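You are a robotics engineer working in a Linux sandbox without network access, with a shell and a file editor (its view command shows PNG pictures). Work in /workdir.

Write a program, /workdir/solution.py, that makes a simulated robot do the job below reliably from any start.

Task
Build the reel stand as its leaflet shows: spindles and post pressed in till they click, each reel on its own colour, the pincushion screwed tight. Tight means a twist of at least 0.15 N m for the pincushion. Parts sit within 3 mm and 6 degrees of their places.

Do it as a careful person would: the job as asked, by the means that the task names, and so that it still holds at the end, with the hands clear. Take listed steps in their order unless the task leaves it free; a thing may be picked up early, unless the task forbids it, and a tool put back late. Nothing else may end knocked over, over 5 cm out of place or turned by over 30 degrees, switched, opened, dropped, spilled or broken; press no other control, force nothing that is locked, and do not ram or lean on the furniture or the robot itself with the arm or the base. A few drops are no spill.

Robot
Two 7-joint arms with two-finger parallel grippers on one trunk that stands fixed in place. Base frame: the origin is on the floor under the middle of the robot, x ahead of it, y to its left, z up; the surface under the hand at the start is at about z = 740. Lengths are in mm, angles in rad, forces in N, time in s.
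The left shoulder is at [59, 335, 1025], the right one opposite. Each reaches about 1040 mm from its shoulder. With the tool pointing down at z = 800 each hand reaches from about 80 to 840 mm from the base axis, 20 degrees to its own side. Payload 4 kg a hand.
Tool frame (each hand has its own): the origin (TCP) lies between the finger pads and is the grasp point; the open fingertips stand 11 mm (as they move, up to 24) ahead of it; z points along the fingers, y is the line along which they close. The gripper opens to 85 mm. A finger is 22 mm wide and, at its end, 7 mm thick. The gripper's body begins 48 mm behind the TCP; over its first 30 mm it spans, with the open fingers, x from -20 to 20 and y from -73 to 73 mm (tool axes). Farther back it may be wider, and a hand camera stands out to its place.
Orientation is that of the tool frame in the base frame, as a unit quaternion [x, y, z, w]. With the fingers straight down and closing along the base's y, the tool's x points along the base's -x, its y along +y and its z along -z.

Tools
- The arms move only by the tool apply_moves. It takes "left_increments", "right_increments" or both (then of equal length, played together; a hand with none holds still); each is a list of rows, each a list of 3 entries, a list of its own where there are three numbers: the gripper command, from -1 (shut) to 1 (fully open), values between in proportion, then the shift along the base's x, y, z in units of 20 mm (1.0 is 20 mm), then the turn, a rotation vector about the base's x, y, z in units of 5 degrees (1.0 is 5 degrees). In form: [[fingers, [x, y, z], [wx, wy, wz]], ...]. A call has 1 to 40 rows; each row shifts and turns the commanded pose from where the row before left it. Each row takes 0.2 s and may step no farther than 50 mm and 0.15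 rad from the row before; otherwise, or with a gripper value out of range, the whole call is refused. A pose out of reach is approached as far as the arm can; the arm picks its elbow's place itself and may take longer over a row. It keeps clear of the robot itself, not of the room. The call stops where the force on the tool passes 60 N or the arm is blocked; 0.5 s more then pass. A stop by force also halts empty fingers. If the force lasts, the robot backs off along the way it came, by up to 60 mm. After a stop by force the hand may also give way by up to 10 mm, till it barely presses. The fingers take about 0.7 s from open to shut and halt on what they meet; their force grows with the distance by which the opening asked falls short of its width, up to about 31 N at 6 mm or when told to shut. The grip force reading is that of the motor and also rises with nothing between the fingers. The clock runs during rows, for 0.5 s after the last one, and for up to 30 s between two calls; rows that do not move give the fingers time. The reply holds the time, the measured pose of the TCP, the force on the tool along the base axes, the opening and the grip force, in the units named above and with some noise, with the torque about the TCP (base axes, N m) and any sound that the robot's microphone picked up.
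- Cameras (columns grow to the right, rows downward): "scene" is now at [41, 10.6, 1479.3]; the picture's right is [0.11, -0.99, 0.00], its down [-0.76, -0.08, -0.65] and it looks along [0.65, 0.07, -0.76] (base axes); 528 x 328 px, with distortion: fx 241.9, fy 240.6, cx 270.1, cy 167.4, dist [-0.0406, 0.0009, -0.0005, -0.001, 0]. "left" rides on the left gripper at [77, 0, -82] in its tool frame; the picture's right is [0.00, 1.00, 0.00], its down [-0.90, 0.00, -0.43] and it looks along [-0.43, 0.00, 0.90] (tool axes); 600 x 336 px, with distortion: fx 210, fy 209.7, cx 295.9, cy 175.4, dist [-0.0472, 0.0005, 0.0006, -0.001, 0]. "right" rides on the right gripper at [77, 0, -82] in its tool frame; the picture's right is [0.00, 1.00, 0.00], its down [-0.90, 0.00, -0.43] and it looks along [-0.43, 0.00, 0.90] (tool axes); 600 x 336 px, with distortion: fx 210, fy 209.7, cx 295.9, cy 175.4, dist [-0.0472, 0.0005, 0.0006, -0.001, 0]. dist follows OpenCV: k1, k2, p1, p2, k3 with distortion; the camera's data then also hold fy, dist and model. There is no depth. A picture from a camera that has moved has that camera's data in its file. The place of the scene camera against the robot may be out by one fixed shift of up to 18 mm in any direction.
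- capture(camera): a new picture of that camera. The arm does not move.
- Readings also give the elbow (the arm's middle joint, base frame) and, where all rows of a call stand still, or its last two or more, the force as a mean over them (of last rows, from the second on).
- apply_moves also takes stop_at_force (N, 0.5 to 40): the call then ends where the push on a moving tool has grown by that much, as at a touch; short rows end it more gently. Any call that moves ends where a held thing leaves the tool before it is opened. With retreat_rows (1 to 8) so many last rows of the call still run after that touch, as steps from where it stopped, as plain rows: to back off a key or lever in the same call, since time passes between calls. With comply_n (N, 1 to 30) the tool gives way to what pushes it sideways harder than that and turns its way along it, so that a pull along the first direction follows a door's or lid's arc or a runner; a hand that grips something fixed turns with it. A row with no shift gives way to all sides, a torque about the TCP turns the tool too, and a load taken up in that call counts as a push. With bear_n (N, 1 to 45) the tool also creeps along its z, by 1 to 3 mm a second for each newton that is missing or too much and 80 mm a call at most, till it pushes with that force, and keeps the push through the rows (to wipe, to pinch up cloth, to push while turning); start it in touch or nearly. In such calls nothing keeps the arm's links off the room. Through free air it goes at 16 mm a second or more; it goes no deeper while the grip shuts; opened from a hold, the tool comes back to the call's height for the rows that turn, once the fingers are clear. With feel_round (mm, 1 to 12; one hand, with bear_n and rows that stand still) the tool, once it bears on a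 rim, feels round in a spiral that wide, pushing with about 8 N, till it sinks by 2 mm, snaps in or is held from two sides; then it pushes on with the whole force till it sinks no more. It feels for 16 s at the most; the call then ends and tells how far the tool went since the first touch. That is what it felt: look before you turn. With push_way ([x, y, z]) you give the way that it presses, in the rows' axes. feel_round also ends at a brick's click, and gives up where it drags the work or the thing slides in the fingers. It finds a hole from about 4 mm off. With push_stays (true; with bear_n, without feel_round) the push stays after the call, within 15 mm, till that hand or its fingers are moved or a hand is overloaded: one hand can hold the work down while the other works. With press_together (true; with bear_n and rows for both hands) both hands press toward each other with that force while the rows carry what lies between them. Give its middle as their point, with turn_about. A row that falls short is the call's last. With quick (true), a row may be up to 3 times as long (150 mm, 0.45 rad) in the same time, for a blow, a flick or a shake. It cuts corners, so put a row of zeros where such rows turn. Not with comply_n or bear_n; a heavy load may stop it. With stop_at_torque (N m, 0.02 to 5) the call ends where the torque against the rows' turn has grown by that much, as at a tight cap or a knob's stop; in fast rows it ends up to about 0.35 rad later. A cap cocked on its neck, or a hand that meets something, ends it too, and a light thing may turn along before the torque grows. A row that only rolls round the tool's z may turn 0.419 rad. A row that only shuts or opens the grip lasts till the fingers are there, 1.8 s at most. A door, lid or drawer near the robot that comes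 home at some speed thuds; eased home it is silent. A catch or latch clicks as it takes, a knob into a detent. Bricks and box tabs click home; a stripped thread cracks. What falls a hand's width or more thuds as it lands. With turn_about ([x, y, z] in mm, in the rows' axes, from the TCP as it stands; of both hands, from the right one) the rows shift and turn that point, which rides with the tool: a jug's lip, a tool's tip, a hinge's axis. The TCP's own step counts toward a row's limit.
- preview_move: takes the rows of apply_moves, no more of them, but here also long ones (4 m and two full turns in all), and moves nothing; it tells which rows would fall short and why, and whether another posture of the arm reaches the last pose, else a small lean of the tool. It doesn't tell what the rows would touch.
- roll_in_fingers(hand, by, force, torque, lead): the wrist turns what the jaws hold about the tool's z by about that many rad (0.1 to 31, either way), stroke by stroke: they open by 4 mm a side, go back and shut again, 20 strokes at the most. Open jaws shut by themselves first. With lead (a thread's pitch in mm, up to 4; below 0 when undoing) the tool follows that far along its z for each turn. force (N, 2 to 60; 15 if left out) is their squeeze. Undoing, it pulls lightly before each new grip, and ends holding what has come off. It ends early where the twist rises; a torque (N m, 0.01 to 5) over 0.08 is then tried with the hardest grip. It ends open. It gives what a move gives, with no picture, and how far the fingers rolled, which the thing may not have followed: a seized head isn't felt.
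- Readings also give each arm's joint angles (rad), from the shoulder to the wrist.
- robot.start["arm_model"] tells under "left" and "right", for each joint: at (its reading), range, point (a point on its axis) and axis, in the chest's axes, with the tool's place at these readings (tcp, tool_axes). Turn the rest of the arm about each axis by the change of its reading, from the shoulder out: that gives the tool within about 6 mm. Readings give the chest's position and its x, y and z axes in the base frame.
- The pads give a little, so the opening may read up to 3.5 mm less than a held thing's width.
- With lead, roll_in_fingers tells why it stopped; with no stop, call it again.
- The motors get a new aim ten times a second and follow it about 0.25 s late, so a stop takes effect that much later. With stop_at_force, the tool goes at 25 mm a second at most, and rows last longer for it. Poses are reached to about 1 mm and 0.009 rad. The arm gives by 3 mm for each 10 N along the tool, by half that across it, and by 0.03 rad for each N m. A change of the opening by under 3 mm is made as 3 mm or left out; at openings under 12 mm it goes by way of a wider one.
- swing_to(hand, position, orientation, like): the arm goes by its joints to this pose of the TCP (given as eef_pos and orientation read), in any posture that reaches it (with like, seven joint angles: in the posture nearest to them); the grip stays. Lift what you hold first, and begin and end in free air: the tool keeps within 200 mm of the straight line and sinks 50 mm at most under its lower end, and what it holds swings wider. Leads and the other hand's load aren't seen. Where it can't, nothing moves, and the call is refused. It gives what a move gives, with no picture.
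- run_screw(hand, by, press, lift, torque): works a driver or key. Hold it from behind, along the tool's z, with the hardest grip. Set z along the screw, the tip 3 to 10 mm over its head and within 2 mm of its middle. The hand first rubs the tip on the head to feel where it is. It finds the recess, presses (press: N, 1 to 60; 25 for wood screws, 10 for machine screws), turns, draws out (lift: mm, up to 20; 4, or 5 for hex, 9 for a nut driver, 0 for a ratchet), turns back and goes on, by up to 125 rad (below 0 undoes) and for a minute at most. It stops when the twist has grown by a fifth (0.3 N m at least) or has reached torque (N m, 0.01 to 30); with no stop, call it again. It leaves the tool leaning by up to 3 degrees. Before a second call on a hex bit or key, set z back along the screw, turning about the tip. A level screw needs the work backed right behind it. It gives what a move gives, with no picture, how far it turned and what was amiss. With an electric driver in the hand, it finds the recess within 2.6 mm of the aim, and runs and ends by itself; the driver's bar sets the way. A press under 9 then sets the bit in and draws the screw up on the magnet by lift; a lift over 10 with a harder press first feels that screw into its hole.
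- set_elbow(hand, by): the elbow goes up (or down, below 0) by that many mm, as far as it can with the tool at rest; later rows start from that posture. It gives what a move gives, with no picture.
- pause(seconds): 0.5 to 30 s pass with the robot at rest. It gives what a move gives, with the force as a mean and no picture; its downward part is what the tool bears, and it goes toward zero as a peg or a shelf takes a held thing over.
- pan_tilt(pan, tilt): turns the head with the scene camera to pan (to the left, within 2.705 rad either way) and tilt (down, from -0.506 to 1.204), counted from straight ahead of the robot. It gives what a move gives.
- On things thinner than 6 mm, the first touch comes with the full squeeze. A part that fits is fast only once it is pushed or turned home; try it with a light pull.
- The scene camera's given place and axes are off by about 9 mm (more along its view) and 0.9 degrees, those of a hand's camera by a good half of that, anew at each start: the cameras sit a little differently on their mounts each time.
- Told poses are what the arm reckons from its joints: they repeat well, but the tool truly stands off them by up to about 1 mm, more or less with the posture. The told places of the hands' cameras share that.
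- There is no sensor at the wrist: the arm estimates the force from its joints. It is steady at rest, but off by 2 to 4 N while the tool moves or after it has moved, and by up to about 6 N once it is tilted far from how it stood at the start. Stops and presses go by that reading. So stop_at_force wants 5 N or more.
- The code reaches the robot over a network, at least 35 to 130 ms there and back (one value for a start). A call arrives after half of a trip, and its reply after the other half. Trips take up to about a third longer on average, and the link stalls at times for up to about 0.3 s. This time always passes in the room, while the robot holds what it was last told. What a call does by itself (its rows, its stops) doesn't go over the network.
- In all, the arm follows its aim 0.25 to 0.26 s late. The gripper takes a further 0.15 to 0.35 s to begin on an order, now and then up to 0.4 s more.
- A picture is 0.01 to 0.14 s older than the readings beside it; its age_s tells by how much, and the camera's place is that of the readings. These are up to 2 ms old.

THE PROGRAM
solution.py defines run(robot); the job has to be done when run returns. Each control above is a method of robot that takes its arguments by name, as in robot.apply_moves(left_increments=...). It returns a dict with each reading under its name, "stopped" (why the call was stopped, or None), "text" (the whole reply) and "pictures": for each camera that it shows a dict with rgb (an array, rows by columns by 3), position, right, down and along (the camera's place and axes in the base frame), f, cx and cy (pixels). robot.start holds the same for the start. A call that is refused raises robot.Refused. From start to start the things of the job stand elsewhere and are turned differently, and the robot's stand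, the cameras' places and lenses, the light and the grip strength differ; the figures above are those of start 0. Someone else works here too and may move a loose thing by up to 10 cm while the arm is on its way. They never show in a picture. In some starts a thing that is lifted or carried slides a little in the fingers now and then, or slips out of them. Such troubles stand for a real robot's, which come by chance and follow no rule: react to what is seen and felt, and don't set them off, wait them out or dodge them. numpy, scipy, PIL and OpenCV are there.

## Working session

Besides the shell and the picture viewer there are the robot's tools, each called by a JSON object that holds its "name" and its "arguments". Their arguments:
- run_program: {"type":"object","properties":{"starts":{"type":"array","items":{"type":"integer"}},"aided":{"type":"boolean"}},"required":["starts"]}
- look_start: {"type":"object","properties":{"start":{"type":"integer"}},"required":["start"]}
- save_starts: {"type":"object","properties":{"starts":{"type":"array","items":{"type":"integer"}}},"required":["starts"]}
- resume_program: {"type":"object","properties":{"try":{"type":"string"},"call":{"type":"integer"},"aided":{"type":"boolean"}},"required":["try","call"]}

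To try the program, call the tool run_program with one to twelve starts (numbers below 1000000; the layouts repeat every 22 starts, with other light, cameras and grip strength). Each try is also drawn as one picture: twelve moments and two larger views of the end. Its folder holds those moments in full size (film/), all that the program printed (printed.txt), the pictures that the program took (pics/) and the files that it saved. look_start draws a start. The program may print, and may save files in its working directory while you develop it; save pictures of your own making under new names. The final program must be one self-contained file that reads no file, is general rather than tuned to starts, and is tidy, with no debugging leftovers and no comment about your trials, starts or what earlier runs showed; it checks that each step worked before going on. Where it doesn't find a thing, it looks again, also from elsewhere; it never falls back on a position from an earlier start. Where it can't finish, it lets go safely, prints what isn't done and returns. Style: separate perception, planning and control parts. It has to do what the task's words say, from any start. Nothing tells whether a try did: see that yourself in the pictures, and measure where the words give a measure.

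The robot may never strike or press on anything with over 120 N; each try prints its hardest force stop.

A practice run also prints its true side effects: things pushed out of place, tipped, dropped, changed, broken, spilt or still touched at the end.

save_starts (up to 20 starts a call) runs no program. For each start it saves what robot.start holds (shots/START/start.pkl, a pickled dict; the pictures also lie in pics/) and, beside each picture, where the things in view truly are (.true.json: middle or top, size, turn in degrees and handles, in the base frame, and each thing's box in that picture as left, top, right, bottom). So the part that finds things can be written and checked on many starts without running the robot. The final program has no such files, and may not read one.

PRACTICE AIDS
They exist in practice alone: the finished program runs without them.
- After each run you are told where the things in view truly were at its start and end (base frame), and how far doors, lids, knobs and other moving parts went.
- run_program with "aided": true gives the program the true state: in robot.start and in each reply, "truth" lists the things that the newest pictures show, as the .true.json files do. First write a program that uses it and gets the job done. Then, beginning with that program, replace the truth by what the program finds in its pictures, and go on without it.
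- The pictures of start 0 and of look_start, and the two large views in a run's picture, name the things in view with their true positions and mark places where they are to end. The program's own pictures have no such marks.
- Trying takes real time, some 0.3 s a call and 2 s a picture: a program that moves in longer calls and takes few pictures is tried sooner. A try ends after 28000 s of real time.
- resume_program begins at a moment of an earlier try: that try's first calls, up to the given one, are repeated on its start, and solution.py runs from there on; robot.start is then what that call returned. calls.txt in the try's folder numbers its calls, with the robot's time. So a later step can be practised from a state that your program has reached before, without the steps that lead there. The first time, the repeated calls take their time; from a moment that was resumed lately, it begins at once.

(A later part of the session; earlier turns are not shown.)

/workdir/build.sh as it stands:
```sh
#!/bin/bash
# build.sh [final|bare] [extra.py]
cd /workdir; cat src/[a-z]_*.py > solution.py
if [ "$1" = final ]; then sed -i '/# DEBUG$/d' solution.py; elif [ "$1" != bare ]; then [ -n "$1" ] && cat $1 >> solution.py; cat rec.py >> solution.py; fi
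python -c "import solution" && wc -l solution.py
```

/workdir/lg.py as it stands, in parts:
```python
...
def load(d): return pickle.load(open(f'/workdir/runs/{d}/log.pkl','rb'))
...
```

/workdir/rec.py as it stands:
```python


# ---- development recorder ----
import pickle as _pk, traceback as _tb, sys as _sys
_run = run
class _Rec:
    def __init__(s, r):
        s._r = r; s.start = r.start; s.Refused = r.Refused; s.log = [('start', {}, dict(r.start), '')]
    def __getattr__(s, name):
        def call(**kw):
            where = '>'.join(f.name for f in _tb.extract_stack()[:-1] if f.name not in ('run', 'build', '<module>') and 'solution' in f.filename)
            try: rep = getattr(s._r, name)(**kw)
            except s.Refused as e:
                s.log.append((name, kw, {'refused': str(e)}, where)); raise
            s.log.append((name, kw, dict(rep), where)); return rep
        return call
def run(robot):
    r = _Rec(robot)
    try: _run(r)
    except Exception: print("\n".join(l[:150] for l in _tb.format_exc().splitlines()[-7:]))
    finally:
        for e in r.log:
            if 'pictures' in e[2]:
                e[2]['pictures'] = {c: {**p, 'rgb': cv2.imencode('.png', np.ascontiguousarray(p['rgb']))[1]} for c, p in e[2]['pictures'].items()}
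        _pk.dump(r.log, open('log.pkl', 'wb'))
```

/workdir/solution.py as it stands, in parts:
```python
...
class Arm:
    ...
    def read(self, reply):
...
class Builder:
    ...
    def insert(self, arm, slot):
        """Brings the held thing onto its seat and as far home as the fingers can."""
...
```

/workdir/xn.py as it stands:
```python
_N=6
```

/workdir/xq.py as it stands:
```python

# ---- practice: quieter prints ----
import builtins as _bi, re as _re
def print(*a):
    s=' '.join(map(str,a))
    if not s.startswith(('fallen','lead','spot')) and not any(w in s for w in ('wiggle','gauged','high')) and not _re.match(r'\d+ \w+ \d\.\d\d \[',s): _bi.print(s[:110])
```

```bash
cd /workdir && python resume.py 064_start7711 56 xn.py
```

```text
2263 solution.py
```

{"name": "resume_program", "arguments": {"try": "064_start7711", "call": 56}}

```text
start 7711: the program ran to its end; ended at 389 s after 175 calls; force stops 0; side effects: none; picture: runs/065_start7711/film.png
truly, at the start (base frame, mm): reel stand base middle [717.0, 83.0, 758.0], turned 180.0 degrees; red cotton reel middle [723.0, 371.0, 763.0], turned -155.0 degrees; orange cotton reel middle [533.0, 356.0, 763.0], turned 16.0 degrees; yellow cotton reel middle [601.0, 249.0, 763.0], turned -82.0 degrees; green cotton reel middle [568.0, 148.0, 763.0], turned 157.0 degrees; blue cotton reel middle [794.0, 513.0, 763.0], turned -129.0 degrees; purple cotton reel middle [702.0, 277.0, 763.0], turned -164.0 degrees; bobbin disc middle [634.0, -213.0, 752.0], turned 92.0 degrees; bobbin middle [588.0, -56.0, 746.0], turned 169.0 degrees; bobbin middle [822.0, -161.0, 746.0], turned 10.0 degrees; bobbin middle [632.0, -54.0, 746.0], turned 119.0 degrees; bobbin middle [778.0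, -171.0, 746.0], turned -48.0 degrees; spindle middle [595.0, 450.0, 783.0], turned -90.0 degrees; spindle middle [635.0, 450.0, 783.0], turned -90.0 degrees; spindle middle [675.0, 450.0, 783.0], turned -90.0 degrees; spindle middle [715.0, 450.0, 783.0], turned -90.0 degrees
truly, at the end (base frame, mm): reel stand base middle [718.0, 83.0, 758.0], turned -179.0 degrees; red cotton reel middle [723.0, 371.0, 763.0], turned -155.0 degrees; orange cotton reel middle [533.0, 356.0, 763.0], turned 16.0 degrees; yellow cotton reel middle [601.0, 249.0, 763.0], turned -82.0 degrees; green cotton reel middle [568.0, 148.0, 763.0], turned 157.0 degrees; blue cotton reel middle [794.0, 513.0, 763.0], turned -129.0 degrees; purple cotton reel middle [702.0, 277.0, 763.0], turned -164.0 degrees; bobbin disc middle [634.0, -213.0, 752.0], turned 92.0 degrees; bobbin middle [588.0, -56.0, 746.0], turned 169.0 degrees; bobbin middle [822.0, -161.0, 746.0], turned 10.0 degrees; bobbin middle [632.0, -54.0, 746.0], turned 119.0 degrees; bobbin middle [778.0, -171.0, 746.0], turned -48.0 degrees; spindle middle [796.0, 85.0, 786.0], turned -101.0 degrees; spindle middle [755.0, 152.0, 786.0], turned -115.0 degrees; spindle middle [758.0, 17.0, 786.0], turned -125.0 degrees; spindle middle [677.0, 150.0, 786.0], turned -116.0 degrees
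fallen [(90, 0.69)]
12 inspect spindle [852. 192. 744.] 0.69
lead -0.55 -1.0
12 right spindle [852. 192. 744.] left 25.9 lean -40 75.0 to [652. 372. 744.] 90
26 set down spindle (0, 0) -0.1
28 right spindle [628. 343. 744.] left 0.2 lean -24 8 to [596. 450. 746.] 0
47 set down spindle (0, 0) 1.2
spot 0.38
```

```bash
cd /workdir && ./build.sh xq.py
```

```text
2294 solution.py
```

{"name": "run_program", "arguments": {"starts": [8800,8801,8802,8803,8804,8805,8806,8807,8808,8809,8810,8811]}}

```text
start 8800: the program ran to its end; ended at 1227 s after 822 calls; force stops 0; side effects: none; picture: runs/066_start8800/film.png
truly, at the start (base frame, mm): reel stand base middle [714.0, 2.0, 758.0], turned -97.0 degrees; red cotton reel middle [730.0, 418.0, 763.0], turned 61.0 degrees; orange cotton reel middle [625.0, 213.0, 763.0], turned -164.0 degrees; yellow cotton reel middle [786.0, 221.0, 763.0], turned 83.0 degrees; green cotton reel middle [592.0, 404.0, 763.0], turned 150.0 degrees; blue cotton reel middle [544.0, 16.0, 763.0], turned -12.0 degrees; purple cotton reel middle [546.0, 228.0, 763.0], turned 125.0 degrees; bobbin disc middle [666.0, -214.0, 752.0], turned 122.0 degrees; bobbin middle [673.0, -348.0, 746.0], turned -139.0 degrees; bobbin middle [546.0, -139.0, 746.0], turned 64.0 degrees; bobbin middle [784.0, -243.0, 746.0], turned -34.0 degrees; bobbin middle [554.0, -372.0, 746.0], turned -103.0 degrees; spindle middle [578.0, 307.0, 783.0], turned -83.0 degrees; spindle middle [618.0, 312.0, 783.0], turned -83.0 degrees; spindle middle [658.0, 316.0, 783.0], turned -83.0 degrees; spindle middle [698.0, 321.0, 783.0], turned -83.0 degrees
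truly, at the end (base frame, mm): reel stand base middle [713.0, 2.0, 758.0], turned -97.0 degrees; red cotton reel middle [651.0, 49.0, 785.0], turned 27.0 degrees; orange cotton reel middle [723.0, 79.0, 785.0], turned -174.0 degrees; yellow cotton reel middle [785.0, 32.0, 785.0], turned 71.0 degrees; green cotton reel middle [775.0, -45.0, 785.0], turned 113.0 degrees; blue cotton reel middle [703.0, -75.0, 785.0], turned -12.0 degrees; purple cotton reel middle [641.0, -28.0, 785.0], turned 103.0 degrees; bobbin disc middle [713.0, 2.0, 869.0], turned 82.0 degrees; bobbin middle [707.0, -35.0, 871.0], turned -83.0 degrees; bobbin middle [750.0, -3.0, 871.0], turned 57.0 degrees; bobbin middle [676.0, 8.0, 871.0], turned -15.0 degrees; bobbin middle [718.0, 39.0, 871.0], turned -41.0 degrees; spindle middle [785.0, 32.0, 786.0], turned -98.0 degrees; spindle middle [723.0, 79.0, 786.0], turned 46.0 degrees; spindle middle [703.0, -75.0, 786.0], turned -114.0 degrees; spindle middle [775.0, -45.0, 786.0], turned -105.0 degrees
Looking again: the spindle has left the fingers
  at 59
82 inspect spindle [ 822. -111.  744.] 0.93
82 make room post [ 775. -188.  804.]
95 set down post (0, 0) 0.2
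97 right spindle [ 822. -111.  744.] right 17.0 lean -40 75.0 to [554. -36. 744.] 90
112 set down spindle (0, 0) 0.1
114 right spindle [568. -71. 744.] right 2.5 lean -24 8 to [578. 307. 746.] 0
Looking again: the spindle has left the fingers
  at 128
158 inspect spindle [ 582. -103.  744.] 0.78
158 right spindle [ 582. -103.  744.] right 2.5 lean -15 8 to [578. 307. 746.] 0
178 set down spindle (0, 0) 1.2
818 tight 2156.0 [-0.06  0.11  0.17  0.32  0.43] 0.16

start 8801: the program ran to its end; ended at 942 s after 689 calls; force stops 0; side effects: none; picture: runs/066_start8801/film.png
truly, at the start (base frame, mm): reel stand base middle [700.0, 0.0, 758.0], turned -90.0 degrees; red cotton reel middle [659.0, 289.0, 763.0], turned 42.0 degrees; orange cotton reel middle [757.0, 171.0, 763.0], turned 98.0 degrees; yellow cotton reel middle [572.0, 290.0, 763.0], turned -67.0 degrees; green cotton reel middle [556.0, 76.0, 763.0], turned -171.0 degrees; blue cotton reel middle [727.0, 267.0, 763.0], turned -147.0 degrees; purple cotton reel middle [589.0, 212.0, 763.0], turned -155.0 degrees; bobbin disc middle [618.0, -287.0, 752.0], turned 83.0 degrees; bobbin middle [692.0, -382.0, 746.0], turned 41.0 degrees; bobbin middle [659.0, -168.0, 746.0], turned 75.0 degrees; bobbin middle [763.0, -205.0, 746.0], turned -56.0 degrees; bobbin middle [552.0, -134.0, 746.0], turned 122.0 degrees; spindle middle [595.0, 391.0, 783.0], turned -88.0 degrees; spindle middle [635.0, 392.0, 783.0], turned -88.0 degrees; spindle middle [675.0, 393.0, 783.0], turned -88.0 degrees; spindle middle [715.0, 394.0, 783.0], turned -88.0 degrees
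truly, at the end (base frame, mm): reel stand base middle [704.0, 0.0, 758.0], turned -91.0 degrees; red cotton reel middle [638.0, 41.0, 785.0], turned 18.0 degrees; orange cotton reel middle [706.0, 79.0, 785.0], turned 88.0 degrees; yellow cotton reel middle [773.0, 37.0, 785.0], turned -86.0 degrees; green cotton reel middle [771.0, -40.0, 785.0], turned -173.0 degrees; blue cotton reel middle [703.0, -78.0, 785.0], turned -174.0 degrees; purple cotton reel middle [635.0, -38.0, 785.0], turned -176.0 degrees; bobbin disc middle [704.0, 0.0, 869.0], turned 88.0 degrees; bobbin middle [703.0, -37.0, 871.0], turned 103.0 degrees; bobbin middle [705.0, 37.0, 871.0], turned 130.0 degrees; bobbin middle [666.0, 1.0, 871.0], turned -39.0 degrees; bobbin middle [741.0, -2.0, 871.0], turned 116.0 degrees; spindle middle [772.0, 37.0, 786.0], turned -118.0 degrees; spindle middle [770.0, -41.0, 786.0], turned -123.0 degrees; spindle middle [706.0, 78.0, 786.0], turned -117.0 degrees; spindle middle [702.0, -78.0, 786.0], turned -127.0 degrees
685 tight 2114.0 [ 0.19 -0.02  0.01  0.46  0.39] 0.18

start 8802: the program ran to its end; ended at 984 s after 712 calls; force stops 0; side effects: none; picture: runs/066_start8802/film.png
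truly, at the start (base frame, mm): reel stand base middle [704.0, -73.0, 758.0], turned 94.0 degrees; red cotton reel middle [755.0, 160.0, 763.0], turned -174.0 degrees; orange cotton reel middle [586.0, 85.0, 763.0], turned -59.0 degrees; yellow cotton reel middle [686.0, 125.0, 763.0], turned -143.0 degrees; green cotton reel middle [549.0, -13.0, 763.0], turned 75.0 degrees; blue cotton reel middle [582.0, 163.0, 763.0], turned -117.0 degrees; purple cotton reel middle [793.0, 78.0, 763.0], turned 3.0 degrees; bobbin disc middle [592.0, -278.0, 752.0], turned -97.0 degrees; bobbin middle [562.0, -388.0, 746.0], turned 145.0 degrees; bobbin middle [736.0, -247.0, 746.0], turned -102.0 degrees; bobbin middle [787.0, -391.0, 746.0], turned 44.0 degrees; bobbin middle [808.0, -266.0, 746.0], turned -175.0 degrees; spindle middle [557.0, 278.0, 783.0], turned -97.0 degrees; spindle middle [596.0, 272.0, 783.0], turned -97.0 degrees; spindle middle [636.0, 267.0, 783.0], turned -97.0 degrees; spindle middle [676.0, 262.0, 783.0], turned -97.0 degrees
truly, at the end (base frame, mm): reel stand base middle [704.0, -73.0, 758.0], turned 93.0 degrees; red cotton reel middle [773.0, -107.0, 785.0], turned 166.0 degrees; orange cotton reel middle [709.0, -151.0, 785.0], turned -70.0 degrees; yellow cotton reel middle [639.0, -116.0, 785.0], turned -162.0 degrees; green cotton reel middle [634.0, -38.0, 785.0], turned 70.0 degrees; blue cotton reel middle [699.0, 5.0, 785.0], turned -126.0 degrees; purple cotton reel middle [769.0, -30.0, 785.0], turned -6.0 degrees; bobbin disc middle [704.0, -73.0, 869.0], turned -86.0 degrees; bobbin middle [741.0, -70.0, 871.0], turned 171.0 degrees; bobbin middle [706.0, -110.0, 871.0], turned -50.0 degrees; bobbin middle [701.0, -35.0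, 871.0], turned 120.0 degrees; bobbin middle [666.0, -75.0, 871.0], turned -157.0 degrees; spindle middle [773.0, -108.0, 786.0], turned -124.0 degrees; spindle middle [769.0, -30.0, 786.0], turned -119.0 degrees; spindle middle [708.0, -151.0, 786.0], turned -129.0 degrees; spindle middle [699.0, 5.0, 786.0], turned -118.0 degrees
Looking again: the reel isn't where it was
  at 151
709 tight 2170.0 [0.02 0.24 0.34 0.13 0.56] 0.13

start 8803: the program ran to its end; ended at 972 s after 683 calls; force stops 0; side effects: none; picture: runs/066_start8803/film.png
truly, at the start (base frame, mm): reel stand base middle [706.0, -1.0, 758.0], turned -87.0 degrees; red cotton reel middle [556.0, 93.0, 763.0], turned -137.0 degrees; orange cotton reel middle [544.0, 12.0, 763.0], turned -141.0 degrees; yellow cotton reel middle [660.0, 419.0, 763.0], turned -44.0 degrees; green cotton reel middle [650.0, 185.0, 763.0], turned 5.0 degrees; blue cotton reel middle [727.0, 175.0, 763.0], turned -78.0 degrees; purple cotton reel middle [647.0, 267.0, 763.0], turned -144.0 degrees; bobbin disc middle [603.0, -255.0, 752.0], turned -83.0 degrees; bobbin middle [699.0, -309.0, 746.0], turned 120.0 degrees; bobbin middle [730.0, -169.0, 746.0], turned 3.0 degrees; bobbin middle [549.0, -150.0, 746.0], turned 83.0 degrees; bobbin middle [761.0, -261.0, 746.0], turned -100.0 degrees; spindle middle [590.0, 352.0, 783.0], turned -92.0 degrees; spindle middle [630.0, 350.0, 783.0], turned -92.0 degrees; spindle middle [670.0, 349.0, 783.0], turned -92.0 degrees; spindle middle [710.0, 347.0, 783.0], turned -92.0 degrees
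truly, at the end (base frame, mm): reel stand base middle [707.0, 0.0, 758.0], turned -88.0 degrees; red cotton reel middle [638.0, 36.0, 785.0], turned -138.0 degrees; orange cotton reel middle [703.0, 78.0, 785.0], turned -128.0 degrees; yellow cotton reel middle [773.0, 41.0, 785.0], turned -74.0 degrees; green cotton reel middle [776.0, -36.0, 785.0], turned -10.0 degrees; blue cotton reel middle [710.0, -78.0, 785.0], turned -98.0 degrees; purple cotton reel middle [641.0, -42.0, 785.0], turned -171.0 degrees; bobbin disc middle [707.0, 0.0, 869.0], turned -88.0 degrees; bobbin middle [708.0, -38.0, 871.0], turned -179.0 degrees; bobbin middle [705.0, 37.0, 871.0], turned 58.0 degrees; bobbin middle [745.0, 1.0, 871.0], turned 78.0 degrees; bobbin middle [669.0, -1.0, 871.0], turned -77.0 degrees; spindle middle [776.0, -36.0, 786.0], turned -122.0 degrees; spindle middle [772.0, 42.0, 786.0], turned -118.0 degrees; spindle middle [710.0, -78.0, 786.0], turned -127.0 degrees; spindle middle [703.0, 78.0, 786.0], turned -116.0 degrees
679 tight 2156.0 [-0.14  0.14 -0.01  0.44  0.74] 0.18

start 8804: the program ran to its end; ended at 930 s after 688 calls; force stops 0; side effects: none; picture: runs/066_start8804/film.png
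truly, at the start (base frame, mm): reel stand base middle [728.0, -97.0, 758.0], turned -90.0 degrees; red cotton reel middle [558.0, 4.0, 763.0], turned -119.0 degrees; orange cotton reel middle [574.0, 67.0, 763.0], turned 3.0 degrees; yellow cotton reel middle [634.0, 68.0, 763.0], turned 64.0 degrees; green cotton reel middle [745.0, 117.0, 763.0], turned -32.0 degrees; blue cotton reel middle [775.0, 181.0, 763.0], turned 94.0 degrees; purple cotton reel middle [554.0, -71.0, 763.0], turned -54.0 degrees; bobbin disc middle [681.0, -303.0, 752.0], turned -173.0 degrees; bobbin middle [581.0, -275.0, 746.0], turned -113.0 degrees; bobbin middle [585.0, -449.0, 746.0], turned -4.0 degrees; bobbin middle [535.0, -261.0, 746.0], turned -54.0 degrees; bobbin middle [815.0, -397.0, 746.0], turned 151.0 degrees; spindle middle [585.0, 264.0, 783.0], turned -81.0 degrees; spindle middle [624.0, 271.0, 783.0], turned -81.0 degrees; spindle middle [664.0, 277.0, 783.0], turned -81.0 degrees; spindle middle [703.0, 284.0, 783.0], turned -81.0 degrees
truly, at the end (base frame, mm): reel stand base middle [727.0, -98.0, 758.0], turned -91.0 degrees; red cotton reel middle [660.0, -58.0, 785.0], turned -120.0 degrees; orange cotton reel middle [728.0, -20.0, 785.0], turned 1.0 degrees; yellow cotton reel middle [794.0, -60.0, 785.0], turned 48.0 degrees; green cotton reel middle [793.0, -137.0, 785.0], turned -52.0 degrees; blue cotton reel middle [726.0, -175.0, 785.0], turned 69.0 degrees; purple cotton reel middle [659.0, -136.0, 785.0], turned -64.0 degrees; bobbin disc middle [727.0, -98.0, 869.0], turned -179.0 degrees; bobbin middle [727.0, -135.0, 871.0], turned -54.0 degrees; bobbin middle [726.0, -59.0, 871.0], turned 87.0 degrees; bobbin middle [764.0, -97.0, 871.0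], turned -44.0 degrees; bobbin middle [689.0, -98.0, 871.0], turned -143.0 degrees; spindle middle [794.0, -137.0, 786.0], turned -107.0 degrees; spindle middle [795.0, -59.0, 786.0], turned -103.0 degrees; spindle middle [726.0, -176.0, 786.0], turned -113.0 degrees; spindle middle [727.0, -20.0, 786.0], turned -105.0 degrees
685 tight 2142.0 [-0.06 -0.09 -0.01  0.14  0.59] 0.17

start 8805: the program ran to its end; ended at 981 s after 692 calls; force stops 0; side effects: none; picture: runs/066_start8805/film.png
truly, at the start (base frame, mm): reel stand base middle [719.0, 14.0, 758.0], turned -83.0 degrees; red cotton reel middle [799.0, 191.0, 763.0], turned -80.0 degrees; orange cotton reel middle [601.0, 186.0, 763.0], turned 78.0 degrees; yellow cotton reel middle [672.0, 413.0, 763.0], turned -45.0 degrees; green cotton reel middle [555.0, -25.0, 763.0], turned -15.0 degrees; blue cotton reel middle [600.0, 411.0, 763.0], turned 20.0 degrees; purple cotton reel middle [716.0, 247.0, 763.0], turned 149.0 degrees; bobbin disc middle [660.0, -200.0, 752.0], turned -117.0 degrees; bobbin middle [645.0, -305.0, 746.0], turned 32.0 degrees; bobbin middle [549.0, -332.0, 746.0], turned 81.0 degrees; bobbin middle [663.0, -355.0, 746.0], turned 103.0 degrees; bobbin middle [712.0, -314.0, 746.0], turned -144.0 degrees; spindle middle [595.0, 350.0, 783.0], turned -90.0 degrees; spindle middle [635.0, 350.0, 783.0], turned -90.0 degrees; spindle middle [675.0, 350.0, 783.0], turned -90.0 degrees; spindle middle [715.0, 350.0, 783.0], turned -90.0 degrees
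truly, at the end (base frame, mm): reel stand base middle [720.0, 14.0, 758.0], turned -83.0 degrees; red cotton reel middle [649.0, 45.0, 785.0], turned -96.0 degrees; orange cotton reel middle [711.0, 91.0, 785.0], turned 72.0 degrees; yellow cotton reel middle [783.0, 60.0, 785.0], turned -86.0 degrees; green cotton reel middle [792.0, -17.0, 785.0], turned -24.0 degrees; blue cotton reel middle [729.0, -63.0, 785.0], turned -39.0 degrees; purple cotton reel middle [658.0, -33.0, 785.0], turned 125.0 degrees; bobbin disc middle [720.0, 14.0, 869.0], turned -84.0 degrees; bobbin middle [724.0, -24.0, 871.0], turned 91.0 degrees; bobbin middle [758.0, 17.0, 871.0], turned 103.0 degrees; bobbin middle [717.0, 51.0, 871.0], turned -175.0 degrees; bobbin middle [683.0, 10.0, 871.0], turned -117.0 degrees; spindle middle [792.0, -17.0, 786.0], turned -118.0 degrees; spindle middle [783.0, 60.0, 786.0], turned -113.0 degrees; spindle middle [729.0, -64.0, 786.0], turned -123.0 degrees; spindle middle [711.0, 91.0, 786.0], turned -113.0 degrees
689 tight 2128.0 [ 0.05 -0.17  0.01  0.19  0.49] 0.22

start 8806: the program ran to its end; ended at 953 s after 673 calls; force stops 0; side effects: none; picture: runs/066_start8806/film.png
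truly, at the start (base frame, mm): reel stand base middle [691.0, 108.0, 758.0], turned -13.0 degrees; red cotton reel middle [639.0, 367.0, 763.0], turned -62.0 degrees; orange cotton reel middle [542.0, 371.0, 763.0], turned -167.0 degrees; yellow cotton reel middle [795.0, 497.0, 763.0], turned -87.0 degrees; green cotton reel middle [640.0, 281.0, 763.0], turned -96.0 degrees; blue cotton reel middle [759.0, 304.0, 763.0], turned -61.0 degrees; purple cotton reel middle [762.0, 379.0, 763.0], turned -89.0 degrees; bobbin disc middle [609.0, -108.0, 752.0], turned -94.0 degrees; bobbin middle [618.0, -225.0, 746.0], turned 140.0 degrees; bobbin middle [814.0, -231.0, 746.0], turned -29.0 degrees; bobbin middle [554.0, -260.0, 746.0], turned 149.0 degrees; bobbin middle [805.0, -75.0, 746.0], turned -175.0 degrees; spindle middle [590.0, 442.0, 783.0], turned -92.0 degrees; spindle middle [630.0, 441.0, 783.0], turned -92.0 degrees; spindle middle [670.0, 440.0, 783.0], turned -92.0 degrees; spindle middle [710.0, 439.0, 783.0], turned -92.0 degrees
truly, at the end (base frame, mm): reel stand base middle [691.0, 108.0, 758.0], turned -13.0 degrees; red cotton reel middle [638.0, 52.0, 785.0], turned -92.0 degrees; orange cotton reel middle [616.0, 127.0, 785.0], turned 168.0 degrees; yellow cotton reel middle [669.0, 182.0, 785.0], turned -133.0 degrees; green cotton reel middle [745.0, 165.0, 785.0], turned -104.0 degrees; blue cotton reel middle [767.0, 90.0, 785.0], turned -78.0 degrees; purple cotton reel middle [714.0, 34.0, 785.0], turned -69.0 degrees; bobbin disc middle [691.0, 108.0, 869.0], turned -104.0 degrees; bobbin middle [700.0, 145.0, 871.0], turned -174.0 degrees; bobbin middle [655.0, 117.0, 871.0], turned -20.0 degrees; bobbin middle [728.0, 99.0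, 871.0], turned 136.0 degrees; bobbin middle [682.0, 72.0, 871.0], turned -152.0 degrees; spindle middle [767.0, 90.0, 786.0], turned -122.0 degrees; spindle middle [745.0, 165.0, 786.0], turned -117.0 degrees; spindle middle [713.0, 33.0, 786.0], turned -127.0 degrees; spindle middle [669.0, 183.0, 786.0], turned -115.0 degrees
669 tight 2156.0 [-0.11  0.1   0.02  0.52  0.39] 0.18

start 8807: the program ran to its end; ended at 989 s after 689 calls; force stops 0; side effects: none; picture: runs/066_start8807/film.png
truly, at the start (base frame, mm): reel stand base middle [704.0, -12.0, 758.0], turned -91.0 degrees; red cotton reel middle [646.0, 138.0, 763.0], turned -85.0 degrees; orange cotton reel middle [799.0, 275.0, 763.0], turned -157.0 degrees; yellow cotton reel middle [563.0, 125.0, 763.0], turned 89.0 degrees; green cotton reel middle [658.0, 281.0, 763.0], turned 21.0 degrees; blue cotton reel middle [626.0, 208.0, 763.0], turned 10.0 degrees; purple cotton reel middle [777.0, 179.0, 763.0], turned 37.0 degrees; bobbin disc middle [606.0, -230.0, 752.0], turned -114.0 degrees; bobbin middle [814.0, -370.0, 746.0], turned -97.0 degrees; bobbin middle [564.0, 43.0, 746.0], turned -126.0 degrees; bobbin middle [729.0, -309.0, 746.0], turned -153.0 degrees; bobbin middle [643.0, -391.0, 746.0], turned 46.0 degrees; spindle middle [572.0, 368.0, 783.0], turned -91.0 degrees; spindle middle [612.0, 368.0, 783.0], turned -91.0 degrees; spindle middle [652.0, 367.0, 783.0], turned -91.0 degrees; spindle middle [692.0, 367.0, 783.0], turned -91.0 degrees
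truly, at the end (base frame, mm): reel stand base middle [707.0, -11.0, 758.0], turned -92.0 degrees; red cotton reel middle [641.0, 29.0, 785.0], turned -94.0 degrees; orange cotton reel middle [709.0, 67.0, 785.0], turned -177.0 degrees; yellow cotton reel middle [775.0, 25.0, 785.0], turned 88.0 degrees; green cotton reel middle [773.0, -52.0, 785.0], turned -3.0 degrees; blue cotton reel middle [705.0, -90.0, 785.0], turned -14.0 degrees; purple cotton reel middle [639.0, -48.0, 785.0], turned 15.0 degrees; bobbin disc middle [707.0, -11.0, 869.0], turned -93.0 degrees; bobbin middle [670.0, -10.0, 871.0], turned -66.0 degrees; bobbin middle [745.0, -13.0, 871.0], turned -117.0 degrees; bobbin middle [705.0, -49.0, 871.0], turned -93.0 degrees; bobbin middle [709.0, 26.0, 871.0], turned 120.0 degrees; spindle middle [776.0, 26.0, 786.0], turned -120.0 degrees; spindle middle [774.0, -52.0, 786.0], turned -124.0 degrees; spindle middle [705.0, -89.0, 786.0], turned -129.0 degrees; spindle middle [641.0, 30.0, 786.0], turned -123.0 degrees
282 pressed on post True
685 tight 2156.0 [ 0.   -0.01  0.15  0.4   0.39] 0.2

start 8808: the program ran to its end; ended at 941 s after 687 calls; force stops 0; side effects: none; picture: runs/066_start8808/film.png
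truly, at the start (base frame, mm): reel stand base middle [704.0, -10.0, 758.0], turned -83.0 degrees; red cotton reel middle [528.0, 105.0, 763.0], turned -54.0 degrees; orange cotton reel middle [593.0, 293.0, 763.0], turned -80.0 degrees; yellow cotton reel middle [719.0, 283.0, 763.0], turned -8.0 degrees; green cotton reel middle [728.0, 205.0, 763.0], turned -140.0 degrees; blue cotton reel middle [657.0, 244.0, 763.0], turned 23.0 degrees; purple cotton reel middle [802.0, 236.0, 763.0], turned 100.0 degrees; bobbin disc middle [611.0, -208.0, 752.0], turned -173.0 degrees; bobbin middle [725.0, -169.0, 746.0], turned -61.0 degrees; bobbin middle [762.0, -349.0, 746.0], turned 177.0 degrees; bobbin middle [605.0, -320.0, 746.0], turned -165.0 degrees; bobbin middle [680.0, -332.0, 746.0], turned 16.0 degrees; spindle middle [605.0, 356.0, 783.0], turned -90.0 degrees; spindle middle [645.0, 356.0, 783.0], turned -90.0 degrees; spindle middle [685.0, 356.0, 783.0], turned -90.0 degrees; spindle middle [725.0, 355.0, 783.0], turned -90.0 degrees
truly, at the end (base frame, mm): reel stand base middle [706.0, -12.0, 758.0], turned -83.0 degrees; red cotton reel middle [634.0, 19.0, 785.0], turned -56.0 degrees; orange cotton reel middle [697.0, 66.0, 785.0], turned -77.0 degrees; yellow cotton reel middle [768.0, 35.0, 785.0], turned -30.0 degrees; green cotton reel middle [778.0, -43.0, 785.0], turned -157.0 degrees; blue cotton reel middle [715.0, -88.0, 785.0], turned -1.0 degrees; purple cotton reel middle [644.0, -58.0, 785.0], turned 72.0 degrees; bobbin disc middle [706.0, -12.0, 869.0], turned -175.0 degrees; bobbin middle [702.0, 26.0, 871.0], turned -6.0 degrees; bobbin middle [668.0, -15.0, 871.0], turned -153.0 degrees; bobbin middle [743.0, -8.0, 871.0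], turned -141.0 degrees; bobbin middle [709.0, -49.0, 871.0], turned 78.0 degrees; spindle middle [777.0, -42.0, 786.0], turned -120.0 degrees; spindle middle [768.0, 35.0, 786.0], turned -115.0 degrees; spindle middle [715.0, -89.0, 786.0], turned -125.0 degrees; spindle middle [696.0, 66.0, 786.0], turned -114.0 degrees
684 tight 2142.0 [ 0.02 -0.12 -0.04  0.1   0.58] 0.16

start 8809: the program ran to its end; ended at 953 s after 680 calls; force stops 0; side effects: none; picture: runs/066_start8809/film.png
truly, at the start (base frame, mm): reel stand base middle [694.0, 39.0, 758.0], turned 175.0 degrees; red cotton reel middle [610.0, 202.0, 763.0], turned -173.0 degrees; orange cotton reel middle [570.0, 411.0, 763.0], turned -29.0 degrees; yellow cotton reel middle [608.0, 268.0, 763.0], turned -124.0 degrees; green cotton reel middle [732.0, 434.0, 763.0], turned -151.0 degrees; blue cotton reel middle [660.0, 409.0, 763.0], turned -169.0 degrees; purple cotton reel middle [740.0, 241.0, 763.0], turned -19.0 degrees; bobbin disc middle [597.0, -234.0, 752.0], turned -165.0 degrees; bobbin middle [517.0, -18.0, 746.0], turned 59.0 degrees; bobbin middle [702.0, -286.0, 746.0], turned 104.0 degrees; bobbin middle [648.0, -133.0, 746.0], turned -100.0 degrees; bobbin middle [718.0, -351.0, 746.0], turned 80.0 degrees; spindle middle [604.0, 340.0, 783.0], turned -91.0 degrees; spindle middle [644.0, 339.0, 783.0], turned -91.0 degrees; spindle middle [684.0, 338.0, 783.0], turned -91.0 degrees; spindle middle [724.0, 337.0, 783.0], turned -91.0 degrees
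truly, at the end (base frame, mm): reel stand base middle [693.0, 40.0, 758.0], turned 175.0 degrees; red cotton reel middle [738.0, 104.0, 785.0], turned 173.0 degrees; orange cotton reel middle [771.0, 33.0, 785.0], turned -61.0 degrees; yellow cotton reel middle [727.0, -30.0, 785.0], turned -146.0 degrees; green cotton reel middle [649.0, -24.0, 785.0], turned 168.0 degrees; blue cotton reel middle [616.0, 47.0, 785.0], turned 157.0 degrees; purple cotton reel middle [660.0, 111.0, 785.0], turned -33.0 degrees; bobbin disc middle [693.0, 40.0, 869.0], turned 176.0 degrees; bobbin middle [731.0, 38.0, 871.0], turned 74.0 degrees; bobbin middle [690.0, 3.0, 871.0], turned 165.0 degrees; bobbin middle [696.0, 78.0, 871.0], turned -54.0 degrees; bobbin middle [656.0, 43.0, 871.0], turned 104.0 degrees; spindle middle [771.0, 34.0, 786.0], turned -115.0 degrees; spindle middle [738.0, 104.0, 786.0], turned -111.0 degrees; spindle middle [727.0, -30.0, 786.0], turned -121.0 degrees; spindle middle [649.0, -24.0, 786.0], turned -124.0 degrees
677 tight 2156.0 [0.09 0.1  0.06 0.34 0.58] 0.22

start 8810: the program ran to its end; ended at 1067 s after 758 calls; force stops 0; side effects: none; picture: runs/066_start8810/film.png
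truly, at the start (base frame, mm): reel stand base middle [638.0, -46.0, 758.0], turned -86.0 degrees; red cotton reel middle [568.0, 412.0, 763.0], turned -68.0 degrees; orange cotton reel middle [539.0, 296.0, 763.0], turned -13.0 degrees; yellow cotton reel middle [778.0, 262.0, 763.0], turned -109.0 degrees; green cotton reel middle [709.0, 124.0, 763.0], turned -78.0 degrees; blue cotton reel middle [592.0, 117.0, 763.0], turned 175.0 degrees; purple cotton reel middle [776.0, 112.0, 763.0], turned -101.0 degrees; bobbin disc middle [622.0, -287.0, 752.0], turned 178.0 degrees; bobbin middle [777.0, -396.0, 746.0], turned 56.0 degrees; bobbin middle [716.0, -353.0, 746.0], turned 151.0 degrees; bobbin middle [639.0, -370.0, 746.0], turned 59.0 degrees; bobbin middle [710.0, -249.0, 746.0], turned -97.0 degrees; spindle middle [601.0, 346.0, 783.0], turned -91.0 degrees; spindle middle [641.0, 345.0, 783.0], turned -91.0 degrees; spindle middle [681.0, 344.0, 783.0], turned -91.0 degrees; spindle middle [721.0, 343.0, 783.0], turned -91.0 degrees
truly, at the end (base frame, mm): reel stand base middle [641.0, -48.0, 758.0], turned -84.0 degrees; red cotton reel middle [570.0, -17.0, 785.0], turned -108.0 degrees; orange cotton reel middle [634.0, 29.0, 785.0], turned -35.0 degrees; yellow cotton reel middle [705.0, -2.0, 785.0], turned -130.0 degrees; green cotton reel middle [713.0, -80.0, 785.0], turned -91.0 degrees; blue cotton reel middle [649.0, -125.0, 785.0], turned 159.0 degrees; purple cotton reel middle [579.0, -94.0, 785.0], turned -122.0 degrees; bobbin disc middle [641.0, -49.0, 869.0], turned -174.0 degrees; bobbin middle [604.0, -53.0, 871.0], turned 107.0 degrees; bobbin middle [637.0, -11.0, 871.0], turned -136.0 degrees; bobbin middle [679.0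, -45.0, 871.0], turned 94.0 degrees; bobbin middle [645.0, -86.0, 871.0], turned -28.0 degrees; spindle middle [712.0, -80.0, 786.0], turned -123.0 degrees; spindle middle [649.0, -126.0, 786.0], turned -81.0 degrees; spindle middle [704.0, -3.0, 786.0], turned -119.0 degrees; spindle middle [633.0, 29.0, 786.0], turned -118.0 degrees
Looking again: the spindle has left the fingers
  at 51
78 inspect spindle [665. 128. 744.] 0.87
78 right spindle [665. 128. 744.] left 0.8 lean -15 8 to [642. 345. 746.] 0
97 set down spindle (0, 0) 3.2
754 tight 2142.0 [ 0.16  0.06 -0.15  0.32  0.61] 0.1

start 8811: the program ran to its end; ended at 957 s after 682 calls; force stops 0; side effects: none; picture: runs/066_start8811/film.png
truly, at the start (base frame, mm): reel stand base middle [717.0, 83.0, 758.0], turned 180.0 degrees; red cotton reel middle [723.0, 371.0, 763.0], turned -155.0 degrees; orange cotton reel middle [533.0, 356.0, 763.0], turned 16.0 degrees; yellow cotton reel middle [601.0, 249.0, 763.0], turned -82.0 degrees; green cotton reel middle [568.0, 148.0, 763.0], turned 157.0 degrees; blue cotton reel middle [794.0, 513.0, 763.0], turned -129.0 degrees; purple cotton reel middle [702.0, 276.0, 763.0], turned -164.0 degrees; bobbin disc middle [634.0, -214.0, 752.0], turned 92.0 degrees; bobbin middle [588.0, -56.0, 746.0], turned 169.0 degrees; bobbin middle [822.0, -161.0, 746.0], turned 10.0 degrees; bobbin middle [632.0, -54.0, 746.0], turned 119.0 degrees; bobbin middle [778.0, -172.0, 746.0], turned -48.0 degrees; spindle middle [595.0, 450.0, 783.0], turned -90.0 degrees; spindle middle [635.0, 450.0, 783.0], turned -90.0 degrees; spindle middle [675.0, 450.0, 783.0], turned -90.0 degrees; spindle middle [715.0, 450.0, 783.0], turned -90.0 degrees
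truly, at the end (base frame, mm): reel stand base middle [717.0, 84.0, 758.0], turned -180.0 degrees; red cotton reel middle [756.0, 151.0, 785.0], turned -174.0 degrees; orange cotton reel middle [796.0, 84.0, 785.0], turned -5.0 degrees; yellow cotton reel middle [757.0, 16.0, 785.0], turned -99.0 degrees; green cotton reel middle [679.0, 16.0, 785.0], turned 150.0 degrees; blue cotton reel middle [639.0, 85.0, 785.0], turned -177.0 degrees; purple cotton reel middle [679.0, 151.0, 785.0], turned -176.0 degrees; bobbin disc middle [717.0, 84.0, 869.0], turned 88.0 degrees; bobbin middle [755.0, 83.0, 871.0], turned -176.0 degrees; bobbin middle [679.0, 85.0, 871.0], turned 21.0 degrees; bobbin middle [718.0, 121.0, 871.0], turned 95.0 degrees; bobbin middle [715.0, 46.0, 871.0], turned -3.0 degrees; spindle middle [795.0, 84.0, 786.0], turned -121.0 degrees; spindle middle [756.0, 151.0, 786.0], turned -116.0 degrees; spindle middle [756.0, 16.0, 786.0], turned -126.0 degrees; spindle middle [678.0, 151.0, 786.0], turned -117.0 degrees
678 tight 2156.0 [-0.13  0.14  0.01  0.34  0.71] 0.3
```

```bash
cd /workdir && ./build.sh final && grep -n "DEBUG\|DBG\|robot.log\|open(\|pickle\|print(" solution.py; awk 'length>118' solution.py | wc -l; python -m pyflakes solution.py 2>&1 | head; python - <<'EOF'
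import ast,re,collections
src=open('solution.py').read(); tree=ast.parse(src)
names=collections.Counter(re.findall(r'[A-Za-z_]\w*',src))
for n in ast.walk(tree):
    if isinstance(n,(ast.FunctionDef,ast.ClassDef)) and names[n.name]<2 and not n.name.startswith('__'): print('unused def',n.name)
    if isinstance(n,ast.Name) and isinstance(n.ctx,ast.Store) and names[n.id]<2: print('unused name',n.id)
    if isinstance(n,ast.alias) and names[n.asname or n.name]<2: print('unused import',n.name)
    if isinstance(n,ast.FunctionDef):
        used={m.id for m in ast.walk(n) if isinstance(m,ast.Name) and isinstance(m.ctx,ast.Load)}
        for a in n.args.args:
            if a.arg not in used and a.arg!='self': print('unused arg',n.name,a.arg)
        for m in ast.walk(n):
            if isinstance(m,ast.Name) and isinstance(m.ctx,ast.Store) and m.id not in used and m.id!='_': print('unused local',n.name,m.id)
EOF
python - <<'EOF'
import sys; sys.path.insert(0,'/workdir')
from lg import load
import glob,os,re
for d in sorted(glob.glob('/workdir/runs/066_*')):
    log=load(os.path.basename(d))
    heard=[str(r.get('heard')) for n,k,r,*_ in log if isinstance(r,dict) and r.get('heard')]
    print(os.path.basename(d),'snaps',sum('snap' in h or 'click' in h for h in heard),'other',[h for h in heard if 'snap' not in h and 'click' not in h])
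EOF
```

```text
2246 solution.py
2221:                print(f"Looking again: {trouble}")
2235:                print(f"While withdrawing: {trouble}")
2244:        print(f"Stopped: {trouble}. Not done:", ", ".join(f"{n} x {kind}" for kind, n in left.items()) or "all")
0
python3.13: No module named pyflakes
unused def run
unused arg seen_from eye
066_start8800 snaps 7 other ['thud']
066_start8801 snaps 7 other []
066_start8802 snaps 7 other []
066_start8803 snaps 7 other []
066_start8804 snaps 7 other []
066_start8805 snaps 7 other []
066_start8806 snaps 7 other []
066_start8807 snaps 7 other []
066_start8808 snaps 7 other []
066_start8809 snaps 7 other []
066_start8810 snaps 7 other ['thud']
066_start8811 snaps 7 other []
```

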